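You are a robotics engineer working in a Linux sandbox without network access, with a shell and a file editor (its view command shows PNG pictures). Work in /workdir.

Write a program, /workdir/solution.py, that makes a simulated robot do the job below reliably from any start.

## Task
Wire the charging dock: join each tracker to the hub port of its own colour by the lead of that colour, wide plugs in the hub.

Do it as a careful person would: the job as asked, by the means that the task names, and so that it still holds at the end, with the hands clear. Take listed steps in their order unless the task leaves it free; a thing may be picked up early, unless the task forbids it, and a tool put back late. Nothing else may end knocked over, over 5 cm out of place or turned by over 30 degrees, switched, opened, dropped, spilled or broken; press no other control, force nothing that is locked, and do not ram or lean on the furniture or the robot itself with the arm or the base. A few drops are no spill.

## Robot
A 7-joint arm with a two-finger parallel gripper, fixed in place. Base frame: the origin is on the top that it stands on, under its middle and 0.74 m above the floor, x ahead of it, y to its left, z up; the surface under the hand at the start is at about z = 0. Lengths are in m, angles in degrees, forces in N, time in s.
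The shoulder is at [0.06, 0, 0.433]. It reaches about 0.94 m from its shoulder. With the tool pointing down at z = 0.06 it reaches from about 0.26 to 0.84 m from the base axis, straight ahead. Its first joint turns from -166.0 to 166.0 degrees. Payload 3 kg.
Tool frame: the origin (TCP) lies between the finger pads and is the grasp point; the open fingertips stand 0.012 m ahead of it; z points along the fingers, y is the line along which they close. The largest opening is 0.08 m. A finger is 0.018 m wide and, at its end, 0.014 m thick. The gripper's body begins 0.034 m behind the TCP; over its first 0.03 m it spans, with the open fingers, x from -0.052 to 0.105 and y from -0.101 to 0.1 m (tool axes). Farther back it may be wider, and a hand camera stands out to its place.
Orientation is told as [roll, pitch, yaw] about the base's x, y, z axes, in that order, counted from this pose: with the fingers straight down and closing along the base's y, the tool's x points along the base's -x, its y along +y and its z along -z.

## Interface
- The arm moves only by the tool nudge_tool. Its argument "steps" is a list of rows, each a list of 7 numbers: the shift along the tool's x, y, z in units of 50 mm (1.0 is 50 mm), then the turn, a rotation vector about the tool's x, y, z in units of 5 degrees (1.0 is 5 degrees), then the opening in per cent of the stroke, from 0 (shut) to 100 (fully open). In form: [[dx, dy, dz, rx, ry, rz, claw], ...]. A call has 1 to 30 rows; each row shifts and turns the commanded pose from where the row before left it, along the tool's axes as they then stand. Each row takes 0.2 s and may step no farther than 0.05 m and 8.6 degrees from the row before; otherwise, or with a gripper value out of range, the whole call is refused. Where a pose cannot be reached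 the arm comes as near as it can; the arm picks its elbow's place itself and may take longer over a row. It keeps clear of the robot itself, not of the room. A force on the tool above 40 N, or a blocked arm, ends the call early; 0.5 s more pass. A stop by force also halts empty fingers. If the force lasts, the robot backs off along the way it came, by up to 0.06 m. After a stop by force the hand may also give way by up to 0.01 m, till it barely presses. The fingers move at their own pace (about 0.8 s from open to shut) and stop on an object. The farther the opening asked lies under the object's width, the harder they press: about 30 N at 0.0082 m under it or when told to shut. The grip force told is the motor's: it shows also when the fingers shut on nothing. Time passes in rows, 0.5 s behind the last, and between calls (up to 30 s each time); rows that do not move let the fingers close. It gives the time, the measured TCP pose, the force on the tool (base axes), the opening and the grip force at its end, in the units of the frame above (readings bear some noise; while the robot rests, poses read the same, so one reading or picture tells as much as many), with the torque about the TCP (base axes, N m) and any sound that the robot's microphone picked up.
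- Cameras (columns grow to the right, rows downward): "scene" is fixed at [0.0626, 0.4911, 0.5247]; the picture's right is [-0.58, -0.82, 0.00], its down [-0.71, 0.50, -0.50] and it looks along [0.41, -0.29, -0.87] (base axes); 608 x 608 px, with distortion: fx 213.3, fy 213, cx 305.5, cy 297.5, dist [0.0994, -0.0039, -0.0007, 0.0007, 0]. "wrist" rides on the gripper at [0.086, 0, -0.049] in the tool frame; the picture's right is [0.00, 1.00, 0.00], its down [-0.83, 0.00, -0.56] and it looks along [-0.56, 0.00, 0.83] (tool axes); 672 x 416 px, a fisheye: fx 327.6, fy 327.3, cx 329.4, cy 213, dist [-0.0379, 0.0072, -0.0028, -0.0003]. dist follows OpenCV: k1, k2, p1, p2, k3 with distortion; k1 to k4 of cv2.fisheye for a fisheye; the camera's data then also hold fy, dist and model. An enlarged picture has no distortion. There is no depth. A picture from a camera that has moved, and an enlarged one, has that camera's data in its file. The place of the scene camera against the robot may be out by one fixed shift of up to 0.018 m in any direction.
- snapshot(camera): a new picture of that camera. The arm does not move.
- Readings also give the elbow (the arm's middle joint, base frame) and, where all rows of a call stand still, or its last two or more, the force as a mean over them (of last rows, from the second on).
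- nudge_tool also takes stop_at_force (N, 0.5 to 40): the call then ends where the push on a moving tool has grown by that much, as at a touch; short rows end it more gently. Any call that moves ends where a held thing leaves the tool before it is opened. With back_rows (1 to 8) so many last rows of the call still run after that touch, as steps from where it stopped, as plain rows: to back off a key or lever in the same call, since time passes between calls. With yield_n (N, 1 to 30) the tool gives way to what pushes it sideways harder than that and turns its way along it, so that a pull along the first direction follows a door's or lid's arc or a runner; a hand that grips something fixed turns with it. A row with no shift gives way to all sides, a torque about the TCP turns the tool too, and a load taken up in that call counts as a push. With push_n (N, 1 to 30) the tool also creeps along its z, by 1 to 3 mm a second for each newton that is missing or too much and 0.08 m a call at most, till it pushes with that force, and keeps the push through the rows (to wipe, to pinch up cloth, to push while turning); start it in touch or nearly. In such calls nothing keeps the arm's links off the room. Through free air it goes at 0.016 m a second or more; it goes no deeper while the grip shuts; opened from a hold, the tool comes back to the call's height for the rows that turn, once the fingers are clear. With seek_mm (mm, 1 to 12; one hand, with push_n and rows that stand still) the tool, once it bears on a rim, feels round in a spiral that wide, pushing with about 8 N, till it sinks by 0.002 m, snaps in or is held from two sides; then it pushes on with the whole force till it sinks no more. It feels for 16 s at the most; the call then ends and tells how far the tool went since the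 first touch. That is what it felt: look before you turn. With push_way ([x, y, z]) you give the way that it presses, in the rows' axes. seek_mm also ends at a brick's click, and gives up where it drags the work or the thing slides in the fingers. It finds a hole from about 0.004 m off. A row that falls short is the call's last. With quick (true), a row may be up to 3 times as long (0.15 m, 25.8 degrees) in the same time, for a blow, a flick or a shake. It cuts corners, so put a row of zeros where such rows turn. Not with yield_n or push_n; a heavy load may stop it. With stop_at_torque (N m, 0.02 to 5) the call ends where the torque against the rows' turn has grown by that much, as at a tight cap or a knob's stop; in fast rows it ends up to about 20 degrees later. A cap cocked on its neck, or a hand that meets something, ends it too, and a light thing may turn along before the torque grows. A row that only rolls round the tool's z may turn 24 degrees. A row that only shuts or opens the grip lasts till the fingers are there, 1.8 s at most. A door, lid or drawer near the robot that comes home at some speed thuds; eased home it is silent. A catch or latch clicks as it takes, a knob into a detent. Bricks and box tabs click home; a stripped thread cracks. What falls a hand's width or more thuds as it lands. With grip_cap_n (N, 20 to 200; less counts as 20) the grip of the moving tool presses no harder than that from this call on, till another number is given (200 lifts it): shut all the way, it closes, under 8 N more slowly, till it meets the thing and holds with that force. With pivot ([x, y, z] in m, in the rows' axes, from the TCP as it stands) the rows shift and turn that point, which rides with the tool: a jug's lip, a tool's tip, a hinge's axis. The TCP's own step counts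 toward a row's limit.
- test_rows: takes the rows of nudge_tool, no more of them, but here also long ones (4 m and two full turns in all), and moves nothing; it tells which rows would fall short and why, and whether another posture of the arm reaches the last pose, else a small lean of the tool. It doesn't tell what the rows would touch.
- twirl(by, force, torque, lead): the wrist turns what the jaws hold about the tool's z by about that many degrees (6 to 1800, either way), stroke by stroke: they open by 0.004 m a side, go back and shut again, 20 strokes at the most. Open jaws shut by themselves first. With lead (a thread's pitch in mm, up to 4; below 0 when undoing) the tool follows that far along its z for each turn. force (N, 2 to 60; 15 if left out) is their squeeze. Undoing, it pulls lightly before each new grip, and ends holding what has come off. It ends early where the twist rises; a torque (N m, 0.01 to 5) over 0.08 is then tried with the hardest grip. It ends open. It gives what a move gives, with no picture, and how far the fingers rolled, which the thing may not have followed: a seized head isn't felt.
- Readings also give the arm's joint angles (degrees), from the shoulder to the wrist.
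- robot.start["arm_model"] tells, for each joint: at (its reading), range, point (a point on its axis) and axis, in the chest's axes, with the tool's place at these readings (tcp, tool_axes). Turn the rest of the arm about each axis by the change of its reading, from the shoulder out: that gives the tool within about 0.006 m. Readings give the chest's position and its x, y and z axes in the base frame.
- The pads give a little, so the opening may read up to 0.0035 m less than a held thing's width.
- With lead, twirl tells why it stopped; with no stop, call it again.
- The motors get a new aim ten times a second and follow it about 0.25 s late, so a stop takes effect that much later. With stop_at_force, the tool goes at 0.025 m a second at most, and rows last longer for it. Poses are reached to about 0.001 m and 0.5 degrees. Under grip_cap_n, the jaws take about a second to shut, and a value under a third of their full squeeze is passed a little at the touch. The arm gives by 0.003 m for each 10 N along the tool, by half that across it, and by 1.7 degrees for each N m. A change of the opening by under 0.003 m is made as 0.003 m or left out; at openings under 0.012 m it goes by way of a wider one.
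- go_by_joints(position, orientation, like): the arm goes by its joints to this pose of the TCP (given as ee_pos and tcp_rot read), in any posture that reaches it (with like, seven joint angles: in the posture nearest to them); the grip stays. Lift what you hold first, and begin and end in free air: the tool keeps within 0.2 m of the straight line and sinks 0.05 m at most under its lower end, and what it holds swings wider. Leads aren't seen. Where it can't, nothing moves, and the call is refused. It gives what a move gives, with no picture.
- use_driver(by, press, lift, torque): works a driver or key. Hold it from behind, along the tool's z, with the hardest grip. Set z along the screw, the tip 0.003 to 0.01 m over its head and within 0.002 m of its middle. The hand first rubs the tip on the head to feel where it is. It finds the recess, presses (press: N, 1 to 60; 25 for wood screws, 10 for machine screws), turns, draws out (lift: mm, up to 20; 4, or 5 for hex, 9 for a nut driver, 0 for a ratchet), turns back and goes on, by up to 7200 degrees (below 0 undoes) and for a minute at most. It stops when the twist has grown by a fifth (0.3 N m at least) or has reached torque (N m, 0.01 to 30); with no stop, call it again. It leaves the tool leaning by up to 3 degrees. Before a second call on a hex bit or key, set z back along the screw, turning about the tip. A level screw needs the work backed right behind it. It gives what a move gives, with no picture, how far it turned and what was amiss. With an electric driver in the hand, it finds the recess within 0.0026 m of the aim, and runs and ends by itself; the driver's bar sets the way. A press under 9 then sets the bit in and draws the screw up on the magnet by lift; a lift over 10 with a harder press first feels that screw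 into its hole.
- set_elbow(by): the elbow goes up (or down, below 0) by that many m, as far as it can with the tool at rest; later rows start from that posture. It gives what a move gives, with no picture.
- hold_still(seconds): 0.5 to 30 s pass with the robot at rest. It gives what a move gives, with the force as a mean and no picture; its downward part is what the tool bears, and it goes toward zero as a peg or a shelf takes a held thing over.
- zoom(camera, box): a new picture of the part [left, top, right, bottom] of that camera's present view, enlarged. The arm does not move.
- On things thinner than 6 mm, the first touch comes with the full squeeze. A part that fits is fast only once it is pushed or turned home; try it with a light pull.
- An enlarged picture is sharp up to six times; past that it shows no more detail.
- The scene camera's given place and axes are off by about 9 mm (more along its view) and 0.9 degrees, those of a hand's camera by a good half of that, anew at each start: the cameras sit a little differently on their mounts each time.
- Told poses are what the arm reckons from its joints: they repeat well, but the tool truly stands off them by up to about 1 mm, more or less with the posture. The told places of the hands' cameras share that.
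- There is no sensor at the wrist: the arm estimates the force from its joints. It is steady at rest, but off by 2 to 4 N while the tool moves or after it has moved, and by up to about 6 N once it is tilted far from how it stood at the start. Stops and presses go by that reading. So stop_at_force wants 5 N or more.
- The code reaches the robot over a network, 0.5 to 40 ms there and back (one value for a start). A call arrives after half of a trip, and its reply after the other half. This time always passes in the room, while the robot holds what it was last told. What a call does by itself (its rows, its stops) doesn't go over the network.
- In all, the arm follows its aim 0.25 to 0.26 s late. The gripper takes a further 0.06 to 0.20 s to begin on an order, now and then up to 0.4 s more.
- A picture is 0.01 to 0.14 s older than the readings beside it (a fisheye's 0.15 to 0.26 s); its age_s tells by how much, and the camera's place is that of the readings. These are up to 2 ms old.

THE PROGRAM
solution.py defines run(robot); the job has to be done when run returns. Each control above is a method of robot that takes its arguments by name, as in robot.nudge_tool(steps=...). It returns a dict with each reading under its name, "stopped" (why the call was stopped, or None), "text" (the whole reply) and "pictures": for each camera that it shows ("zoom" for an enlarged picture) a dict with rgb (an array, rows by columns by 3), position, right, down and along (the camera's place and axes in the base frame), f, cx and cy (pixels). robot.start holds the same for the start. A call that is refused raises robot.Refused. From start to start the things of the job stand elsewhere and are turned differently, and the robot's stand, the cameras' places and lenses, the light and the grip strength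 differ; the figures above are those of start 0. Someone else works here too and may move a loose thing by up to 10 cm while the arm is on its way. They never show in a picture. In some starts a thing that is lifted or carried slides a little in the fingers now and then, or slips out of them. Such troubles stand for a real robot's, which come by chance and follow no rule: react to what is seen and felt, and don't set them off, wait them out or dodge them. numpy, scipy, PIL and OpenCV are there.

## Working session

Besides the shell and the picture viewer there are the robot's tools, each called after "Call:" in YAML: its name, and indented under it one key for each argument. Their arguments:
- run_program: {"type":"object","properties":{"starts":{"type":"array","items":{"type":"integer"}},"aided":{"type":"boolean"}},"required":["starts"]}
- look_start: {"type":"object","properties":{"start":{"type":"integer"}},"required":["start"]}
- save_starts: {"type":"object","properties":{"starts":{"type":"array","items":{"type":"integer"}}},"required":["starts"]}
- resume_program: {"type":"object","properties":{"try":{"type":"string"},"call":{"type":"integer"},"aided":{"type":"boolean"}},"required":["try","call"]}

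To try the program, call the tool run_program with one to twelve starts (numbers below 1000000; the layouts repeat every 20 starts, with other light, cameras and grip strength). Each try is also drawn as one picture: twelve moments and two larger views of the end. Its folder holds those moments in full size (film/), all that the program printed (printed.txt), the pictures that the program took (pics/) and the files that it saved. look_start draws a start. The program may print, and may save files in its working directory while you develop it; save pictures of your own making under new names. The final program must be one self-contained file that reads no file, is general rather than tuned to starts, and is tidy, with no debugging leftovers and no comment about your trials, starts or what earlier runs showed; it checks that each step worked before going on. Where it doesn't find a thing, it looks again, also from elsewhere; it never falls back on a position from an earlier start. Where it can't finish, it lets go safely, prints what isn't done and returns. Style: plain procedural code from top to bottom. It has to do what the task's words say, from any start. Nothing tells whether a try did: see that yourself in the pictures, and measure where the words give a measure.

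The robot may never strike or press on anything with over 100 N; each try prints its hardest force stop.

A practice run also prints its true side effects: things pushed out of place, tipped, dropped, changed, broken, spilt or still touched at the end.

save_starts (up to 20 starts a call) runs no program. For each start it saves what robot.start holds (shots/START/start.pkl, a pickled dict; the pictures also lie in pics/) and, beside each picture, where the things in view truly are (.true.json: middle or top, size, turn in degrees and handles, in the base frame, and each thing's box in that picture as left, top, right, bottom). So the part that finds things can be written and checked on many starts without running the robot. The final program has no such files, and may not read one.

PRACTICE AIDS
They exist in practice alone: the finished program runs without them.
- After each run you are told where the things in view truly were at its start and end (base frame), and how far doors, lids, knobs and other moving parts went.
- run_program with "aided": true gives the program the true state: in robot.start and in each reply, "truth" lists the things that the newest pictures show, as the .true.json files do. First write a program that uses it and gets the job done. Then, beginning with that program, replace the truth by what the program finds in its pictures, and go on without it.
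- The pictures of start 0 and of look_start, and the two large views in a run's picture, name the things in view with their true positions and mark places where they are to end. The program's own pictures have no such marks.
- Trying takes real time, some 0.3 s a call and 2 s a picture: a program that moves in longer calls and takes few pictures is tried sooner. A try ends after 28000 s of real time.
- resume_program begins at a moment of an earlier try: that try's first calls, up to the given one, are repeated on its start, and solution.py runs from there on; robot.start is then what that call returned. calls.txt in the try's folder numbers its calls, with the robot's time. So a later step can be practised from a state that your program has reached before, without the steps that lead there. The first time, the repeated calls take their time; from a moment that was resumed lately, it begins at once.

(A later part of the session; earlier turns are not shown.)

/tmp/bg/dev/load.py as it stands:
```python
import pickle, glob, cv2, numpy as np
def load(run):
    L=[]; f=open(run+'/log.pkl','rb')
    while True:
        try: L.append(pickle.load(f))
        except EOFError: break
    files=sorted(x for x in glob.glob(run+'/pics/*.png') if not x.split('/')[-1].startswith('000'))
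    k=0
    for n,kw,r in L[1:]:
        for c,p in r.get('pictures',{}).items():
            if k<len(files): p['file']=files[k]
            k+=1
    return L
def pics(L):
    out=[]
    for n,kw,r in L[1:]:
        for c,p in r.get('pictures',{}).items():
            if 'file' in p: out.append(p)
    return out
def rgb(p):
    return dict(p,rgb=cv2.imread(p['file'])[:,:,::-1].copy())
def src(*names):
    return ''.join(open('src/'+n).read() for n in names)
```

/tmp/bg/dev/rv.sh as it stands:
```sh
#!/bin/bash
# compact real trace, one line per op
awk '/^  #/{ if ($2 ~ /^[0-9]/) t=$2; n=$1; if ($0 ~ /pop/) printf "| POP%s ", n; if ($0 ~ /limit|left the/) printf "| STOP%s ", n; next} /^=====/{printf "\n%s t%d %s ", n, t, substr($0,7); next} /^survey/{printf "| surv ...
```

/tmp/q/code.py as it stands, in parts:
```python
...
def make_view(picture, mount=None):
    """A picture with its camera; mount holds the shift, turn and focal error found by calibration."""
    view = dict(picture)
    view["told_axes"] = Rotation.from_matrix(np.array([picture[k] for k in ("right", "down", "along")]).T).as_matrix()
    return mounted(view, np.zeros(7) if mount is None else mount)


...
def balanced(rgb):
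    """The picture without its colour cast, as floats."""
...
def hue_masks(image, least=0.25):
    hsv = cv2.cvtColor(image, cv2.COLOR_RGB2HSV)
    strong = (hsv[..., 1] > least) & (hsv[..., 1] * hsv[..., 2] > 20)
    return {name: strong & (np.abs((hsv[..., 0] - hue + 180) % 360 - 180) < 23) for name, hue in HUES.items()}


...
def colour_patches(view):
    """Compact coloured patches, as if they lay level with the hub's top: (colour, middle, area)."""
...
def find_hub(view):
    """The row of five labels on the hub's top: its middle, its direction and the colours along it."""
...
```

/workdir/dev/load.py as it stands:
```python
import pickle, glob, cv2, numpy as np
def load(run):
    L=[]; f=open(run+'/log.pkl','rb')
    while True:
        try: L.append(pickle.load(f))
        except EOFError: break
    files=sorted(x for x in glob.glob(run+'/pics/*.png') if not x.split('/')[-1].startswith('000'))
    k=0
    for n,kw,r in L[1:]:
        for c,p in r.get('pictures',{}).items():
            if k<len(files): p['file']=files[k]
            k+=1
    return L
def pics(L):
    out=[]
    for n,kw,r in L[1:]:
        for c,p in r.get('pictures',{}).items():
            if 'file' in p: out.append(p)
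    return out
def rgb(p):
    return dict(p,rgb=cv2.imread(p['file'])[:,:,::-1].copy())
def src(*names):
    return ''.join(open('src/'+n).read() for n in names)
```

```bash
cd /workdir; for s in 73 79 65; do echo "=== $s"; dev/rv.sh runs/018_start$s 400 | tail -n +2; done; cat dev/mont.py dev/tr.py dev/rp.py
```

```text
=== 73
#22 t30 yellow wide 0.9 [23.9 138.2] -24 0.38 | grip body at 0 tilt 14 open 22 price 0.00 | in hand wide 0.88 [-0.4 0.1 -0. -1.4 0.] 0.88 [-0.4 0.9 -0.9 -3.8 1.] | seek snap -1.8 [0.0002, -0.0062, 0.001] | seat yellow wide 0.61 [-0.4 -0.9 0. 5.2 0.] 
#38 t55 yellow narrow 0.86 [-78.8 151.1] -53 -0.37 | grip body at 0 tilt 14 open 18 price 0.00 | in hand narrow 0.83 [-1. -0.3 0. -13.3 0.] 0.8 [-1. -2.6 1.5 -15.1 -80.8] | seek snap -1.0 [-0.0004, -0.0059, 0.0004] | seat yellow narrow 0.57 [-0.4 -0.1 -0. 1.5 0.] 
#52 t85 green narrow 0.97 [13.9 40.6] 12 -0.41 | grip cord at -32 tilt 7 open 12 out [-13. 59.] price 3.85 | put down [-35. 145.] -17 
#65 t107 green narrow 0.97 [-35.1 143.7] -13 -0.38 | grip body at 0 tilt 25 open 18 price 0.05 | in hand narrow 0.72 [-0.9 1.5 0. -9.8 0.] 0.9 [-1. -0.7 2.4 -12.7 -62.9] | seek snap -3.1 [-0.0004, -0.0057, 0.0018] | seat green narrow 0.76 [-0.1 -2.7 0. -22.7 0.] 
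#82 t141 green wide 0.7 [41.2 85.5] 84 0.15 | grip body at 0 tilt 14 roll -8 open 22 run-in 20 price 1.44 | take failed -0.6 0.0167 
#91 t158 green wide 0.85 [38.2 88.2] 90 0.37 | grip body at 0 tilt 7 roll -8 open 22 run-in 21 price 2.48 | in hand wide 0.53 [-0.5 7.2 -0. -4.3 0.] 0.84 [-0.5 7.8 2.4 7.2 -265.5] | put down [-50. 145.] 52 
#107 t187 green wide 0.95 [-66.7 134.1] -10 0.33 | grip body at 0 tilt 14 open 22 price 0.13 | in hand wide 0.86 [-0.6 1.1 0. 2. 0.] 0.87 [-0.6 2.5 -1.4 0.5 -28.1] | seek snap -0.9 [-0.0004, -0.0069, -0.0004] | seat green wide 0.91 [-0.4 -1.9 0. 8.1 0.] | survey 
#127 t224 red wide 0.97 [132.8 150.4] 17 0.33 | grip collar at -23 tilt 7 open 12 run-in -2 price 0.50 | in hand wide 0.9 [-0. -0.3 -0. 29. 0.] 0.91 [0. 0.8 -1.3 27.3 -12.6] | in hand narrow 0.62 [-1.3 -0.3 -0. -34.2 0.] 0.67 [-1.2 -4.5 5.2 -7.3 106.2] | seek snap -1.5 [0.0, -0.0072, 0.0023] | seat red wide 0.69 [0. -1.1 0. -31.6 0.] 
#143 t252 red narrow 0.79 [88.2 126.2] 19 -0.24 | grip collar at -24 tilt 7 turn 8 open 15 run-in -2 out [-16. 45.] price 1.98 | take failed 0.9 0.0 
#152 t264 red narrow 0.85 [88.9 126.4] 77 -0.36 | grip collar at -23 tilt 7 open 12 run-in -2 out [-39. 9.] price 2.56 | in hand narrow 0.9 [-0.6 -0.7 -0. 2.2 0.] 0.9 [-0.6 -1.4 0.8 1.8 2.] | seek 3.4 [-0.0004, -0.0006, 0.0022] | in hand narrow 0.9 [0.2 -2.3 -0. 15.5 0.] 0.93 [0.2 -1.6 -0.6 14.9 -72.3] | press False True 0.0049 [0.3, 32.6, -3.4] | put down [-140. 170.] -17 
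#177 t318 red narrow 0.59 [-139.2 170.6] -14 -0.09 | grip body at 0 tilt 25 open 18 run-in 11 price 1.12 | in hand narrow 0.52 [-0.6 10.1 -0. -23.3 0.] 0.6 [-0.8 8.3 4.3 10.4 -75.7] | taut 1 None [-1.6, 0.9, -1.2] | put down [207. 187.] 122 
#194 t353 red narrow 0.79 [200.6 179.7] 121 True -0.54 | grip any at 10 tilt 7 open 15 price 3.26 | taut 4 stopped in row 26: the force on the tool changed by as much as was asked; the commanded pose now lies on the row's line, as far along as the tool got [-2.2, 0.6, -2.1] | put down [225. 153.] 114 
#207 t382 red narrow 0.78 [226.7 152.7] 110 True -0.25 | grip any at 0 tilt 7 open 15 price 3.49 | taut 4 stopped in row 26: the force on the tool changed by as much as was asked; the commanded pose now lies on the row's line, as far along as the tool got [-2.5, -0.3, -1.4] | put down [207. 187.] 122 
#220 t410 blue wide 0.76 [-100.2 92.4] 10 0.09 | grip collar at -23 tilt 7 open 12 run-in -2 out [-9. 49.] price 2.60 | STOP#228 | survey 
#238 t438 blue wide 0.83 [-110.5 102.7] -3 0.32 | grip body at 0 tilt 14 open 22 out [1. 16.] price 0.00 | in hand wide 0.66 [-0.9 6.5 0. -17.7 0.] 0.76 [-0.8 2.5 3.9 0.4 64.9] | seek snap 0.5 [0.0, -0.0061, 0.0004] | seat blue wide 0.79 [-0.6 -1.3 0. 9.1 0.] 
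#254 t467 blue narrow 0.92 [-158.2 77.1] -58 -0.34 | grip body at 0 tilt 14 roll 8 open 18 price 0.24 | in hand narrow 0.82 [-1.1 1.2 -0. -10.2 0.] 0.86 [-1.1 -0.1 0.1 -14.1 -159.] | seek snap -1.5 [-0.0005, -0.0057, 0.0007] | seat blue narrow 0.64 [-0.7 -1.8 0. -21.7 0.] 
#270 t500 white narrow 0.9 [-265.6 131.7] -24 -0.4 | grip collar at -23 tilt 7 open 12 run-in -2 price 0.50 | in hand wide 0.92 [-1.9 -1.5 0. -40.8 0.] 0.93 [-1.6 1. -2.6 -28.5 -104.6] | in hand narrow 1.07 [-0.3 -0.5 0. 32.6 0.] 1.05 [-0.3 -1.9 1.1 34.2 -14.5] | seek snap -1.9 [-0.0008, -0.0062, 0.0013] | seat white narrow 0.96 [0. -1.5 0. -6.7 0.] 
#285 t524 white wide 0.95 [-247.2 105.7] -89 0.44 | grip collar at -23 tilt 7 open 22 run-in 36 out [52. 1.] price 2.78 | take failed 0.4 0.0148 
#294 t542 white wide 0.92 [-249.4 106.7] -91 0.43 | grip any at 0 tilt 7 open 22 price 3.07 | put down [-80. 170.] 17 
#305 t563 white wide 0.77 [-90.7 171.] -2 0.14 | grip collar at -23 tilt 7 open 22 run-in 36 price 2.35 | take failed 2.7 0.0167 
#316 t580 white wide 0.73 [-118.1 199.7] -26 True -0.29 | grip any at 10 tilt 7 open 15 price 3.86 | taut 6 stopped in row 26: the force on the tool changed by as much as was asked; the commanded pose now lies on the row's line, as far along as the tool got [-2.1, -0.6, -1.8] | put down [108. 199.] 118 
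#329 t608 white wide 0.78 [90.1 187.4] 123 0.18 | grip collar at -23 tilt 7 open 12 run-in -2 out [-22. -14.] price 2.26 | in hand wide 0.84 [-0.1 1.6 -0. 22.4 0.] 0.96 [-0.7 -0.7 3.2 27.5 -5.3] | seek 1.8 [-0.0016, -0.0076, -0.0025] | seat white wide 0.94 [-1.1 0. 0. 21.7 0.] | seat white wide 0.92 [-0.9 -0.6 -0. 20. 0.] 
#347 t654 red narrow 0.79 [212.2 189.8] 107 True -0.18 | grip any at 10 tilt 7 open 15 price 3.41 | taut 4 stopped in row 25: the force on the tool changed by as much as was asked; the commanded pose now lies on the row's line, as far along as the tool got [-3.7, 0.4, -0.9] | put down [225. 153.] 114 
#360 t681 red narrow 0.78 [231.4 156.1] 103 True -0.17 | grip any at 10 tilt 7 open 15 price 3.28 | taut 2 stopped in row 25: the force on the tool changed by as much as was asked; the commanded pose now lies on the row's line, as far along as the tool got [-3.4, -0.4, -1.4] | put down [207. 187.] 122 | Not done: these plugs are not in their ports: narrow red 

=== 79
#22 t30 yellow wide 0.88 [30.1 154.7] 10 0.49 | grip body at 0 tilt 14 open 22 run-in 20 price 0.54 | in hand wide 0.86 [-0.1 2. 0. 1.8 0.] 0.88 [-0. 0.6 1.7 2.1 1.6] | seek snap 0.3 [-0.0009, -0.0071, 0.0003] | seat yellow wide 0.68 [-0.6 -2.2 0. 9.6 0.] 
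#37 t59 yellow narrow 0.87 [-60.2 129.6] -51 -0.26 | grip body at 0 tilt 14 open 18 price 0.00 | in hand narrow 0.69 [0.3 1.1 0. -3.2 0.] 0.85 [0.4 -2.7 2.5 -7.2 -141.] | seek snap -2.6 [-0.0004, -0.0055, 0.0014] | seat yellow narrow 0.57 [-0.3 -0.5 0. 30.4 0.] 
#51 t85 green narrow 0.77 [25.4 60.9] 20 -0.22 | grip body at 0 tilt 25 open 18 run-in 11 price 0.82 | in hand narrow 0.9 [0.4 1.8 0. -9.7 0.] 0.92 [0.5 0.3 2.6 -9.9 2.9] | seek snap -1.5 [0.0005, -0.006, 0.0009] | seat green narrow 0.75 [0.4 -2.7 0. -5.8 0.] 
#69 t120 green wide 0.9 [37.5 60.9] 71 0.35 | grip body at 0 tilt 14 roll -11 open 22 price 0.33 | in hand wide 0.51 [-0.1 3.3 0. -8.1 0.] 0.96 [0.1 0.6 8.3 -20. -502.2] | seek snap -0.3 [0.0, -0.0059, 0.0013] | seat green wide 0.9 [-0.2 -1.5 0. 8.1 0.] 
#85 t152 blue wide 0.8 [-111. 94.5] 15 0.28 | grip cord at -44 tilt 7 turn -4 open 12 out [-14. 58.] price 4.03 | put down [-65. 170.] 17 
#98 t174 blue wide 0.94 [-64.8 169.3] 16 0.47 | grip body at 0 tilt 14 open 22 price 0.00 | in hand wide 0.87 [0.2 1.3 0. 5.1 0.] 0.88 [0.2 1. 0.3 7.2 13.1] | seek snap -0.6 [-0.0002, -0.007, 0.0011] | seat blue wide 0.79 [0.3 -1.4 0. 7. 0.] 
#113 t200 blue narrow 0.91 [-168.4 79.3] -59 -0.45 | grip body at 0 tilt 14 roll 8 open 18 price 0.24 | in hand narrow 0.88 [0.2 1.3 0. -7.4 0.] 0.87 [0.4 -0.8 2.4 -4.6 6.] | seek snap -1.0 [-0.0003, -0.006, 0.0018] | seat blue narrow 0.63 [0.2 -1.7 -0. 0. 0.] 
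#127 t228 red narrow 0.92 [148.1 112.6] 34 -0.47 | grip body at 0 tilt 14 open 18 price 0.06 | in hand narrow 0.85 [0.3 0.1 0. 7. 0.] 0.85 [0.5 -3. 3.3 7.3 7.7] | seek snap -0.3 [0.0007, -0.006, 0.0009] | seat red narrow 0.66 [-0. -1.4 0. 3. 0.] 
#141 t254 red wide 0.95 [198.8 141.7] 52 0.51 | grip collar at -23 tilt 7 open 12 run-in -2 price 0.50 | in hand wide 0.91 [0.6 1. -0. 27.5 0.] 0.9 [0.6 0.7 0.3 24.9 -2.5] | seek snap -0.7 [0.0004, -0.0056, 0.0008] | seat red wide 0.73 [0.4 -1.8 0. -16.4 0.] 
#158 t284 white wide 0.8 [-220.9 125.5] 30 0.44 | grip collar at -23 tilt 7 open 12 run-in -2 out [-4. 7.] price 0.50 | in hand wide 1.03 [-0.3 1.7 -0. -17.8 0.] 0.99 [-0.2 -0.3 0.6 -21.4 -112.3] | in hand narrow 0.84 [1.7 1.3 -0. 2.9 0.] 0.86 [1.7 -1.4 1.1 -3.4 -231.4] | seek snap -0.0 [-0.0003, -0.0067, 0.0015] | seat white wide 0.97 [0.3 -1.3 0. 4.9 0.] 
#177 t314 white narrow 0.79 [-196.7 92.7] -66 -0.31 | grip collar at -23 tilt 7 open 12 run-in -2 out [22. 10.] price 0.50 | in hand narrow 0.94 [0.4 1.1 -0. 21.9 0.] 0.95 [0.5 -1.2 2.6 8.6 55.] | seek 5.9 [0.0013, 0.0, -0.0007] | in hand narrow 0.96 [0.2 -1.9 0. -21.6 0.] 1.04 [0. -3. 0.5 -17.7 -195.9] | press False True 0.0047 [-3.0, 36.5, -4.2] | put down [-185. 60.] -34 
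#201 t367 white narrow 0.87 [-184.8 58.4] -39 -0.27 | grip body at 0 tilt 25 roll 4 open 18 price 0.17 | in hand narrow 1.02 [0.3 0.7 -0. 1.4 0.] 1.03 [0.4 0.4 -0.5 -14.1 -149.9] | seek 4.0 [-0.0006, -0.0017, -0.0038] | in hand narrow 0.94 [-0.1 0.6 0. -9.4 0.] 0.88 [-0.1 -2.2 3.5 3. -110.7] | seek 3.2 [0.0005, -0.0034, -0.0019] | press True True 0.004 [-0.7, 32.3, 0.5] | seat white narrow 0.99 [0

=== 65
#36 t44 green narrow 0.98 [-78.3 71.8] 1 -0.54 | grip body at 0 tilt 25 open 18 price 0.05 | in hand narrow 0.94 [0.6 0.3 0. 8.9 0.] 0.94 [0.6 -1.3 2.5 9.3 15.] | seek snap -1.2 [0.0001, -0.005, 0.0011] | seat green narrow 0.81 [0.2 -0.9 0. -3.1 0.] | survey 
#56 t78 green wide 0.99 [-36.8 69.5] 59 0.54 | grip body at 0 tilt 14 roll -8 open 22 price 0.24 | in hand wide 0.79 [0.5 3.4 -0. 8.5 0.] 0.87 [0.5 3.1 -0.2 10.4 39.7] | seek snap 0.2 [0.0002, -0.0068, 0.0011] | seat green wide 0.91 [0.6 -1.6 0. 8.5 0.] | survey 
#76 t114 yellow narrow 0.92 [36.7 139.4] -38 -0.36 | grip body at 0 tilt 14 open 18 price 0.00 | in hand narrow 0.86 [0.6 0.4 0. 8. 0.] 0.78 [0.7 -2.3 2.5 6.5 -41.8] | seek snap -1.0 [0.0005, -0.0048, 0.0011] | seat yellow narrow 0.62 [0.4 1.2 -0. 11.5 0.] 
#91 t143 yellow wide 0.95 [91.8 81.3] -67 0.48 | grip body at 0 tilt 14 roll 8 open 22 price 0.24 | in hand wide 0.73 [0.5 1.4 -0. -12.1 0.] 0.89 [0.5 0.1 2.2 -4.7 -22.7] | seek snap -1.1 [-0.0002, -0.0068, 0.0012] | seat yellow wide 0.68 [0.5 -0.1 0. 4.1 0.] 
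#106 t169 blue wide 0.98 [-136.5 57.8] 7 0.45 | grip body at 0 tilt 14 open 22 price 0.00 | in hand wide 0.85 [0.3 0.4 -0. 2.4 0.] 0.85 [0.3 0.3 0.1 1.1 5.] | seek snap -0.9 [0.0, -0.007, 0.0006] | seat blue wide 0.8 [-0.1 -1.2 0. 15.5 0.] 
#123 t202 blue narrow 0.95 [-182.7 28.6] -51 -0.49 | grip body at 0 tilt 14 roll 11 open 18 price 0.33 | in hand narrow 0.76 [0.2 -0.1 0. -10.1 0.] 0.79 [0.3 -0.7 1.5 -11.1 -52.7] | seek 1.9 [0.0001, -0.0026, 0.001] | press True True 0.0041 [-3.2, 31.3, 0.4] | seat blue narrow 0.64 [0.2 -1.8 -0. 10.7 0.] 
#141 t237 red narrow 0.92 [152.4 54.6] 2 -0.46 | grip body at 0 tilt 25 turn -10 open 22 price 0.23 | in hand narrow 0.91 [-0. -0.9 0. -14.9 0.] 0.94 [0. -3. 3.1 -15. 5.1] | seek snap -0.5 [0.0, -0.0055, 0.001] | seat red narrow 0.7 [0.1 -1.3 -0. 7.3 0.] 
#155 t261 red wide 0.97 [211.4 58.6] 10 0.47 | grip collar at -23 tilt 7 open 12 run-in -2 price 0.50 | in hand wide 0.92 [0.2 -0.5 -0. -20.5 0.] 0.92 [0.2 -0.4 -0.1 -22.8 -0.7] | seek snap -1.1 [0.0003, -0.0064, 0.0015] | seat red wide 0.76 [0.5 -1.6 0. 8. 0.] 
#171 t288 white wide 0.84 [-245.9 94.3] 28 0.24 | grip collar at -23 tilt 7 open 12 run-in -2 out [-10. 20.] price 0.50 | in hand wide 0.92 [0.3 0.9 -0. -2. 0.] 0.94 [0.3 0.6 0.2 4.4 15.4] | in hand narrow 0.79 [-0.6 0.8 -0. -48.7 0.] 0.67 [-0.4 -1.8 2.1 -37.3 -68.5] | seek 1.8 [0.0001, -0.0044, 0.0009] | STOP#183 | press True False 0.0043 [-0.4, 0.6, -0.7] | seat white wide 0.98 [0.2 -1.4 0. 5.5 
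#197 t347 white narrow 0.83 [-198.3 79.] -63 -0.45 | grip body at 0 tilt 14 roll 8 open 18 price 0.24 | in hand narrow 0.98 [0.2 0.4 -0. -11. 0.] 1.01 [0.1 1.1 -1.8 -15.4 -127.8] | seek snap -0.7 [-0.0001, -0.0063, 0.0025] | seat white narrow 0.99 [1.4 -1. 0. -52.1 0.] | seat green narrow 0.8 [0.4 -1.6 0. -13.4 0.] | seat white narrow 0.86 [2. -0.9 0. -57.1 0.] | seat blue narrow 0.68 [0.4 -1.1 0.

import sys; sys.path.insert(0,'dev')
from load import *
run=sys.argv[1]; L=load(run)
ims=[]
for a in sys.argv[2:]:
    n=int(a)
    while not any('file' in p for p in L[n][2].get('pictures',{}).values()) or L[n][0] not in('zoom','snapshot'): n+=1
    p=list(L[n][2]['pictures'].values())[0]
    im=cv2.imread(p['file']); s=600/im.shape[0]; im=cv2.resize(im,(600,600),interpolation=cv2.INTER_AREA)
    cv2.putText(im,'#%d'%n,(5,22),0,0.8,(0,0,255),2); ims.append(im)
c=min(3,len(ims))
while len(ims)%c: ims.append(0*ims[0])
cv2.imwrite('/tmp/m.png',np.vstack([np.hstack(ims[i:i+c]) for i in range(0,len(ims),c)]))
import sys,re; sys.path.insert(0,'dev')
from load import *
np.set_printoptions(suppress=True,linewidth=200)
# tr.py RUN first last name...: the calls in the dock's frame with the true places of these plugs (gw, rn, ...)
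run=sys.argv[1]; L=load(run); C=dict(r='red',y='yellow',g='green',b='blue',w='white'); K=dict(w='wide',n='narrow')
for l in open(run+'/trace.txt'):
    if l.startswith('calibration'): o=np.array([float(x) for x in re.findall(r'\[(.*?)\]',l)[1].split()][:2]+[0])
o=np.round((o-[0,21,0])/25)*25+[0,21,0]
for i in range(int(sys.argv[2]),int(sys.argv[3])+1):
    f,kw,r=L[i]
    if 'ee_pos' not in r: continue
    s=''
    for a in sys.argv[4:]:
        for t in r.get('truth',[]):
            if t['name']==f'{K[a[1]]} {C[a[0]]} plug': s+=' %s %s %d %d'%(a,(np.array(t['centre'])*1000-o).round().astype(int),t['yaw']%360-180,t['tilt'])
    print('#%d t%.0f'%(i,r['t']),(np.array(r['ee_pos'])*1000-o).round(1),np.round(r['tcp_rot']).astype(int),'F',np.round(r.get('mean force',r['force'])).astype(int),'w%.1f'%(r['gripper_width']*1000),s,r.get('heard',''),(r['stopped'] or '')[11:60])
"""Replay the grip planning on a real run's pictures: rp.py RUN call...  (call = the zoom before '=====')"""
import sys,re,glob; sys.path.insert(0,'dev')
from load import *
np.set_printoptions(suppress=True,linewidth=200,legacy='1.25')
exec(''.join(open(f).read() for f in sorted(glob.glob('src/[a-z]_*.py'))))
PORTS={('green','wide'):-0.058,('red','wide'):-0.029,('yellow','wide'):0,('white','wide'):0.029,('blue','wide'):0.058,('green','narrow'):-0.262,('white','narrow'):-0.19,('blue','narrow'):-0.118,('red','narrow'):0.118,('yellow','narrow'):0.19}
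in_reach=lambda *a:True
def setup(run):
    L=load(run); names={}; n=0
    for l in open(run+'/trace.txt'):
        m=re.match(r'\s+#(\d+)',l)
        if m: n=int(m[1])
        if l.startswith('=====') and 'proud' not in l: names[n]=tuple(l.split()[1:3])
        if l.startswith('calibration'): g=re.findall(r'\[(.*?)\]',l); mount=np.array(g[0].split(),float)/1000; o=np.array(g[1].split(),float)/1000
    return L,names,mount,np.r_[o[:2],0],spin(UP*o[3])
def view_at(S,n):
    L,names,mount,o,F=S; i=n
    while 'ee_pos' not in L[i][2]: i-=1
    arm=dict(origin=o,frame=F,mount=mount,popped=False,opening=.02); note(arm,L[i][2])
    v=make_view(rgb(list(L[n][2]['pictures'].values())[0]),mount)
    return arm,dict(v,centre=(v['centre']-o)@F,axes=F.T@v['axes'],tool=arm['pos'],tool_axes=arm['axes'])
def truth_at(S,n):
    T={}
    for f,kw,r in S[0][:n+1]:
        for t in r.get('truth',[]): T[t['name']]=t
    return {(k.split()[1],k.split()[0]):((np.array(t['centre'])-S[3])@S[4],np.radians(t['yaw']+90),t['tilt']) for k,t in T.items() if k.endswith('plug')}
def bench_at(S,n):
    T=truth_at(S,n); seated={k for k,t in T.items() if t[0][2]>.025 and t[0][1]<.022}
    return dict(ports=PORTS,seated=seated,proud=set(),tries=dict.fromkeys(PORTS,1),missed={k:[] for k in PORTS},map={c:np.zeros(MAP_SHAPE,np.float32) for c in COLOURS},
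        plugs=[dict(colour=k[0],kind=k[1],pose=np.r_[t[0][:2],LYING_Z,t[1],0],score=1,wideness=.3 if k[1]=='wide' else -.3,**{'on edge':False}) for k,t in T.items() if k not in seated])
if __name__=='__main__':
    ims=[]
    for a in sys.argv[1:]:
        if a.startswith('runs'): S=setup(a); continue
        n=int(a); arm,view=view_at(S,n); bench=bench_at(S,n); ev=bench_evidence(view); c,k=S[1][n]
        for cc in COLOURS:
            if missing(bench,cc): update_plugs(bench,view,ev,cc)
        plug=[p for p in bench['plugs'] if (p['colour'],p['kind'])==(c,k)][0]
        keep={}; _c=clutter_round
        def clutter_round(*a): keep['c']=_c(*a); keep['cord']=a[-1]; return keep['c']
        print(n,c,k,end=' '); g=plan_grip(arm,bench,plug,view,ev); clutter_round=_c; low,w,air=keep['c'][:3]
        im=view['rgb'][:,:,::-1].copy()
        def dots(P,col,r=1):
            for p in project(view,P): cv2.circle(im,tuple(np.clip(p,-999,9999).astype(int).tolist()),r,col,-1)
        for wt,col in ((LOOSE,(255,255,0)),(THICK,(0,128,255)),(TIED,(255,0,255))): dots(lying(low[w==wt]),col,2)
        dots(hanging(air),(0,0,0),1); dots(keep['cord'],(0,255,255),2)
        if g:
            for t,col in ((g['tip']+g['run-in'],(255,255,255)),(g['tip'],(0,0,255))):
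                for s in (-1,1):
                    Q=np.array([(x,s*(g['opening']/2+y),0) for x,y in ((-.009,0),(.009,0),(.009,.014),(-.009,.014))])@g['axes'].T+t
                    cv2.polylines(im,[project(view,Q).astype(np.int32)],True,col,2)
        cv2.putText(im,'#%d %s %s'%(n,c,k),(5,26),0,0.9,(0,0,255),2); ims.append(cv2.resize(im,(560,560),interpolation=cv2.INTER_AREA))
    c=min(3,len(ims))
    while len(ims)%c: ims.append(0*ims[0])
    cv2.imwrite('/tmp/m.png',np.vstack([np.hstack(ims[i:i+c]) for i in range(0,len(ims),c)]))
```

```bash
cd /workdir; python3 dev/mont.py runs/018_start63 2 4 6 8 10 12
```

```text
(no output)
```

View /tmp/m.png

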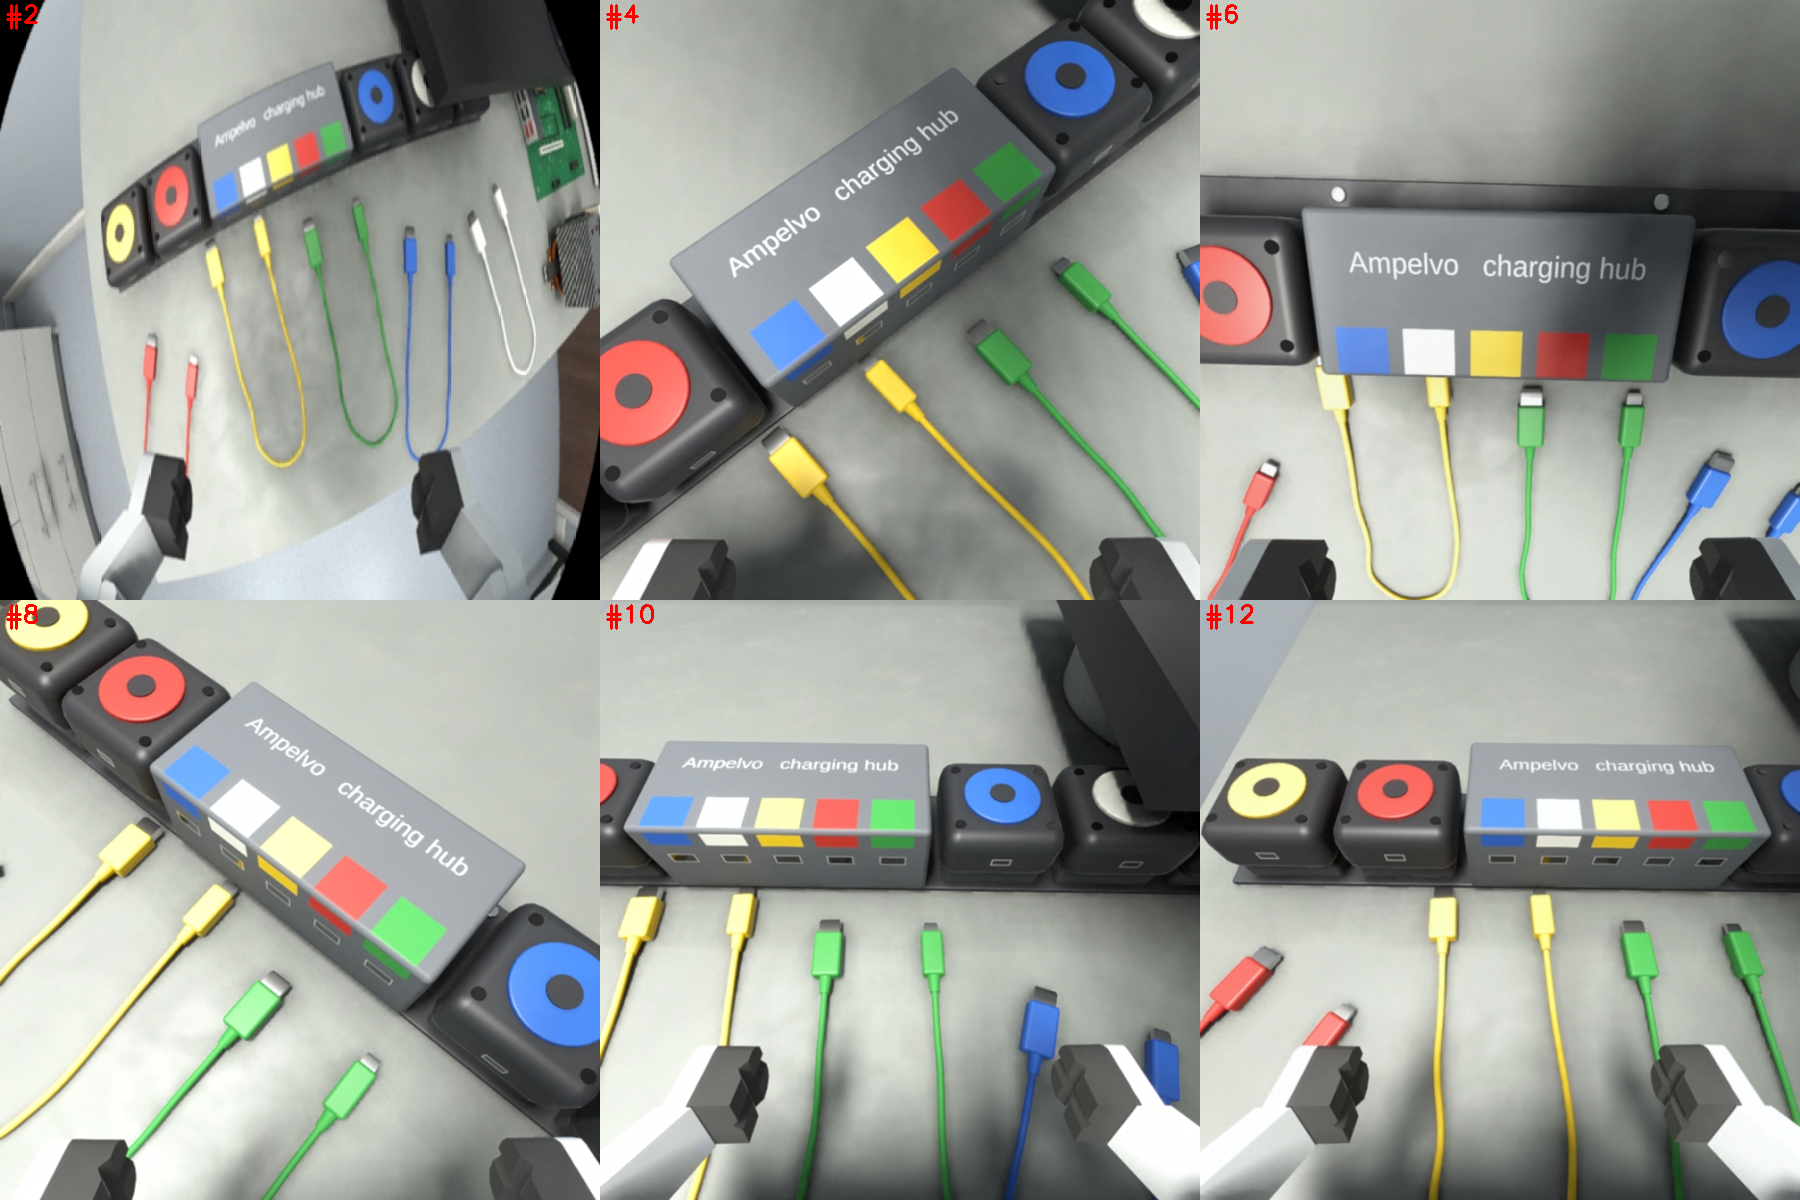

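```bash
cd /workdir; cat dev/load.py; cat > dev/hub.py <<'E'
import sys,glob; sys.path.insert(0,'dev')
from load import *
np.set_printoptions(suppress=True,linewidth=200,precision=3)
exec(''.join(open(f).read() for f in sorted(glob.glob('src/[a-z]_*.py'))))
V='-v' in sys.argv
for run in [a for a in sys.argv[1:] if a.startswith('runs')]:
    L=load(run); out=[]
    for n,(f,kw,r) in enumerate(L[:14]):
        if f not in('zoom','snapshot','start'): continue
        for cam,p in r['pictures'].items():
            v=make_view(p if 'rgb' in p else rgb(p)); h=find_hub(v)
            out.append('%d%s:%s'%(n,cam[0],''.join(c[0] for c in h['order'])+' %.0f'%np.degrees(h['yaw']) if h else '-'))
            if V and not h:
                print(n,cam,[(c,(m[:2]*1000).round().tolist(),round(a*1e6)) for c,m,a in colour_patches(v)])
    print(run,' '.join(out))
E
python3 dev/hub.py -v runs/018_start63 runs/018_start68 runs/018_start65; python3 dev/hub.py runs/01[3458]_start*
```

```text
import pickle, glob, cv2, numpy as np
def load(run):
    L=[]; f=open(run+'/log.pkl','rb')
    while True:
        try: L.append(pickle.load(f))
        except EOFError: break
    files=sorted(x for x in glob.glob(run+'/pics/*.png') if not x.split('/')[-1].startswith('000'))
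    k=0
    for n,kw,r in L[1:]:
        for c,p in r.get('pictures',{}).items():
            if k<len(files): p['file']=files[k]
            k+=1
    return L
def pics(L):
    out=[]
    for n,kw,r in L[1:]:
        for c,p in r.get('pictures',{}).items():
            if 'file' in p: out.append(p)
    return out
def rgb(p):
    return dict(p,rgb=cv2.imread(p['file'])[:,:,::-1].copy())
def src(*names):
    return ''.join(open('src/'+n).read() for n in names)
0 scene [('red', [314.0, 196.0], 823), ('red', [464.0, 171.0], 1974), ('yellow', [-142.0, 207.0], 618), ('yellow', [344.0, 196.0], 919), ('green', [284.0, 196.0], 574), ('blue', [222.0, 172.0], 1731), ('blue', [402.0, 195.0], 732)]
0 wrist [('red', [1066.0, 1170.0], 544), ('red', [438.0, 188.0], 1616), ('yellow', [511.0, 189.0], 1697), ('yellow', [320.0, 211.0], 717), ('blue', [379.0, 210.0], 660)]
8 zoom [('red', [296.0, 204.0], 498), ('red', [445.0, 186.0], 1570), ('green', [266.0, 204.0], 490), ('blue', [208.0, 188.0], 1317), ('blue', [388.0, 204.0], 524)]
10 zoom [('red', [296.0, 202.0], 523), ('green', [265.0, 202.0], 509), ('blue', [389.0, 202.0], 543), ('blue', [204.0, 185.0], 1625)]
runs/018_start63 0s:- 0w:- 2w:grywb 1 4z:grywb 0 6z:grywb -0 8z:- 10z:- 12z:grywb -0
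2 zoom [('red', [381.0, 207.0], 268), ('red', [249.0, 213.0], 454), ('yellow', [278.0, 213.0], 460), ('green', [221.0, 213.0], 434), ('blue', [169.0, 196.0], 648)]
runs/018_start68 0s:grywb 0 0w:bwyrg -178 2z:- 4z:grywb -0 6z:grywb 0 8z:grywb -0 10z:grywb 0 12w:grywb -0
0 scene [('red', [367.0, 245.0], 760), ('yellow', [-98.0, 248.0], 1330), ('green', [124.0, 220.0], 1512), ('green', [336.0, 245.0], 676), ('blue', [273.0, 221.0], 1815)]
0 wrist [('red', [488.0, 253.0], 605), ('red', [345.0, 258.0], 441), ('yellow', [561.0, 245.0], 1370), ('green', [316.0, 258.0], 415), ('green', [113.0, 240.0], 1383), ('blue', [254.0, 240.0], 1487)]
8 zoom [('red', [348.0, 255.0], 463), ('red', [474.0, 329.0], 336), ('red', [491.0, 238.0], 1439), ('green', [318.0, 255.0], 455), ('blue', [254.0, 326.0], 131), ('blue', [261.0, 238.0], 1340), ('blue', [436.0, 255.0], 467)]
10 zoom [('red', [348.0, 254.0], 466), ('red', [478.0, 234.0], 429), ('green', [318.0, 254.0], 460), ('blue', [257.0, 350.0], 329), ('blue', [437.0, 255.0], 467), ('blue', [258.0, 238.0], 1476)]
runs/018_start65 0s:- 0w:- 2w:grywb 2 4z:grywb 0 6z:grywb 0 8z:- 10z:- 12z:grywb 0
runs/013_start21 0s:- 0w:- 2w:grywb 0 4z:grywb 0 6z:grywb 1 8z:grywb 0 10z:grywb 1 12z:grywb 1
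runs/013_start28 0s:- 0w:- 2w:- 3z:- 5w:- 6z:- 8w:- 9z:grywb -0 11z:grywb -0 13z:grywb -1
runs/013_start32 0s:grywb -0 0w:- 2z:grywb -1 4z:grywb -1 6z:grywb -1 8z:grywb -1 10z:grywb -1 12z:-
runs/014_start41 0s:- 0w:grywb -0 2z:grywb -0 4z:grywb -0 6z:grywb -0 8z:grywb -0 10z:grywb -1 12z:-
runs/014_start43 0s:- 0w:- 2w:grywb -0 4z:grywb -0 6z:grywb -0 8z:grywb -0 10z:grywb -1 12z:grywb -1
runs/014_start46 0s:- 0w:- 2w:grywb 0 4z:grywb 0 6z:grywb 0 8z:grywb 0 10z:grywb 0 12z:grywb 0
runs/015_start44 0s:grywb -1 0w:grywb 2 2z:grywb 0 4z:grywb 0 6z:grywb 1 8z:grywb 1 10z:grywb 0 12z:-
runs/015_start47 0s:- 0w:grywb 1 2z:grywb 0 4z:grywb -0 6z:grywb 0 8z:grywb 0 10z:grywb 0 12z:-
runs/015_start50 0s:grywb 1 0w:grywb -0 2z:grywb -0 4z:grywb -0 6z:grywb -0 8z:grywb -0 10z:grywb -0 12z:-
runs/018_start62 0s:grywb 0 0w:- 2z:grywb 0 4z:grywb -0 6z:- 8z:grywb 0 10z:grywb -0 12z:-
runs/018_start63 0s:- 0w:- 2w:grywb 1 4z:grywb 0 6z:grywb -0 8z:- 10z:- 12z:grywb -0
runs/018_start65 0s:- 0w:- 2w:grywb 2 4z:grywb 0 6z:grywb 0 8z:- 10z:- 12z:grywb 0
runs/018_start68 0s:grywb 0 0w:bwyrg -178 2z:- 4z:grywb -0 6z:grywb 0 8z:grywb -0 10z:grywb 0 12w:grywb -0
runs/018_start73 0s:- 0w:grywb 0 2z:grywb -0 4z:grywb -0 6z:grywb 0 8z:grywb -0 10z:grywb -0 12z:-
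runs/018_start79 0s:grywb -0 0w:- 2z:grywb -0 4z:grywb -1 6z:grywb -1 8z:grywb -1 10z:grywb -1 12z:-
```

```bash
cd /workdir; python3 - <<'E'
import sys,glob; sys.path.insert(0,'dev')
from load import *
np.set_printoptions(suppress=True,linewidth=200,precision=3)
exec(''.join(open(f).read() for f in sorted(glob.glob('src/[a-z]_*.py'))))
L=load('runs/018_start68'); v=make_view(L[0][2]['pictures']['wrist']); print([(c,(m[:2]*1000).round().tolist(),round(a*1e6)) for c,m,a in colour_patches(v)])
cv2.imwrite('/tmp/m.png',cv2.resize(v['rgb'][:,:,::-1],None,fx=2,fy=2))
for run,n in (('015_start44',12),('018_start62',6),('018_start62',12)):
    L=load('runs/'+run); v=make_view(rgb(L[n][2]['pictures']['zoom'])); print([(c,(m[:2]*1000).round().tolist(),round(a*1e6)) for c,m,a in colour_patches(v)])
E
head -16 runs/018_start68/trace.txt | cut -c1-200; ls shots | wc -l
```

```text
[('red', [239.0, 222.0], 718), ('yellow', [265.0, 222.0], 752), ('yellow', [243.0, 356.0], 369), ('green', [211.0, 217.0], 423), ('blue', [320.0, 222.0], 614), ('blue', [158.0, 210.0], 483)]
[('red', [501.0, 249.0], 1411), ('yellow', [571.0, 250.0], 1415), ('blue', [440.0, 263.0], 331)]
[('red', [248.0, 258.0], 468), ('red', [393.0, 240.0], 1493), ('yellow', [465.0, 240.0], 1560), ('green', [218.0, 258.0], 465), ('blue', [162.0, 243.0], 1235), ('blue', [337.0, 258.0], 499)]
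[('red', [396.0, 241.0], 1488), ('yellow', [467.0, 241.0], 1494)]
  #1 3.5 [0.1503, 0.2383, 0.1837] [15.5, 29.3, -73.4] F [-0.1, 0.6, 0.3] w 0.0801 0.0 [42, -9, 33, 174, 164, 20, -10]  
  #2 zoom {'camera': 'wrist', 'box': [160, 0, 500, 340]}
  #3 5.0 [0.2671, 0.1994, 0.1706] [-0.2, 14.0, -87.9] F [-0.7, 0.4, -0.6] w 0.0801 0.1 [36, 2, 19, 168, 92, 8, 51]  
  #4 zoom {'camera': 'wrist', 'box': [160, 0, 500, 340]}
  #5 7.2 [0.3496, 0.129, 0.1137] [-0.2, 51.0, -47.9] F [-0.2, 0.0, 0.7] w 0.0801 0.0 [10, 27, -3, 145, 51, 57, 8]  
  #6 zoom {'camera': 'wrist', 'box': [160, 0, 500, 340]}
  #7 9.0 [0.3315, 0.0908, 0.0917] [0.1, 60.9, -88.1] F [0.9, 0.2, 0.3] w 0.0801 0.1 [-6, 32, -3, 153, 82, 62, -6]  
  #8 zoom {'camera': 'wrist', 'box': [130, 0, 530, 400]}
  #9 10.2 [0.2535, 0.0882, 0.0918] [0.2, 60.9, -88.0] F [1.3, -0.4, 0.1] w 0.0801 0.1 [-8, 32, -4, 162, 84, 61, -16]  
  #10 zoom {'camera': 'wrist', 'box': [130, 0, 530, 400]}
  #11 14.5 [0.4523, 0.1819, 0.2608] [0.3, 34.1, 50.6] F [-0.8, 0.3, -1.6] w 0.0801 0.1 [23, 14, 6, 126, -13, 73, -13]  
  #12 snapshot {'camera': 'wrist'}
  #13 16.4 [0.3495, 0.2984, 0.1251] [-0.2, 46.1, 49.7] F [-0.3, -0.1, -1.2] w 0.0801 0.0 [36, 38, 11, 116, -9, 74, 4]  
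  #14 zoom {'camera': 'wrist', 'box': [160, 0, 500, 340]}
  #15 18.6 [0.2708, 0.2325, 0.1707] [0.0, 13.7, 89.9] F [0.1, 1.4, -1.5] w 0.0801 0.1 [32, 3, 16, 163, -23, 26, -20]  
  #16 zoom {'camera': 'wrist', 'box': [160, 0, 500, 340]}
20
```

View /tmp/m.png

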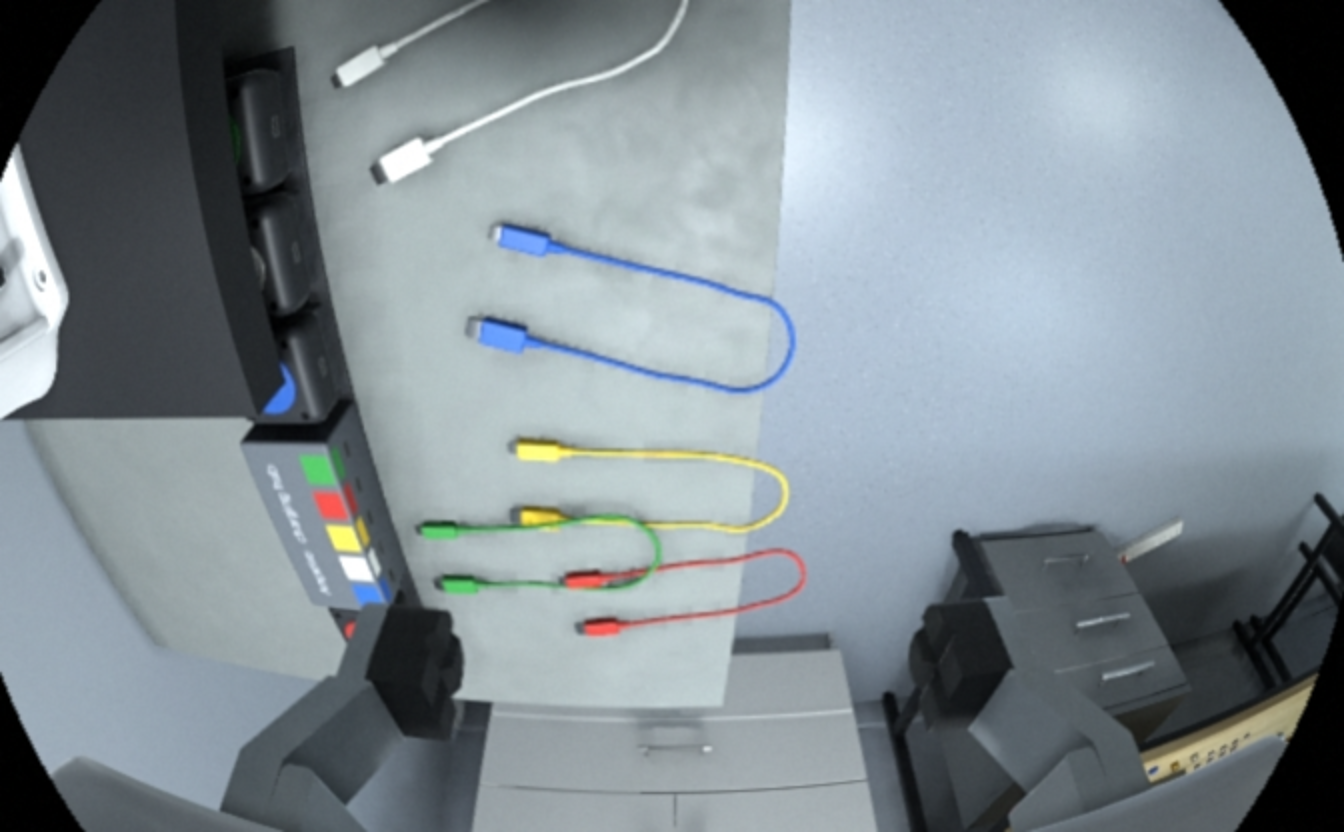

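```bash
cd /workdir; python3 - <<'E'
import sys,glob; sys.path.insert(0,'dev')
from load import *
exec(''.join(open(f).read() for f in sorted(glob.glob('src/[a-z]_*.py'))))
ims=[]
for run,n in (('015_start44',12),('018_start62',12),('018_start63',10)):
    L=load('runs/'+run); v=make_view(rgb(L[n][2]['pictures']['zoom'])); M=hue_masks(balanced(v['rgb'])); o=np.zeros_like(v['rgb'])
    for c,col in (('red',(0,0,255)),('yellow',(0,255,255)),('green',(0,255,0)),('blue',(255,0,0))): o[M[c]]=col
    ims.append(cv2.resize(np.vstack([v['rgb'][100:500,:,::-1],o[100:500]]),None,fx=.85,fy=.85))
cv2.imwrite('/tmp/m.png',np.hstack(ims))
E
```

```text
(no output)
```

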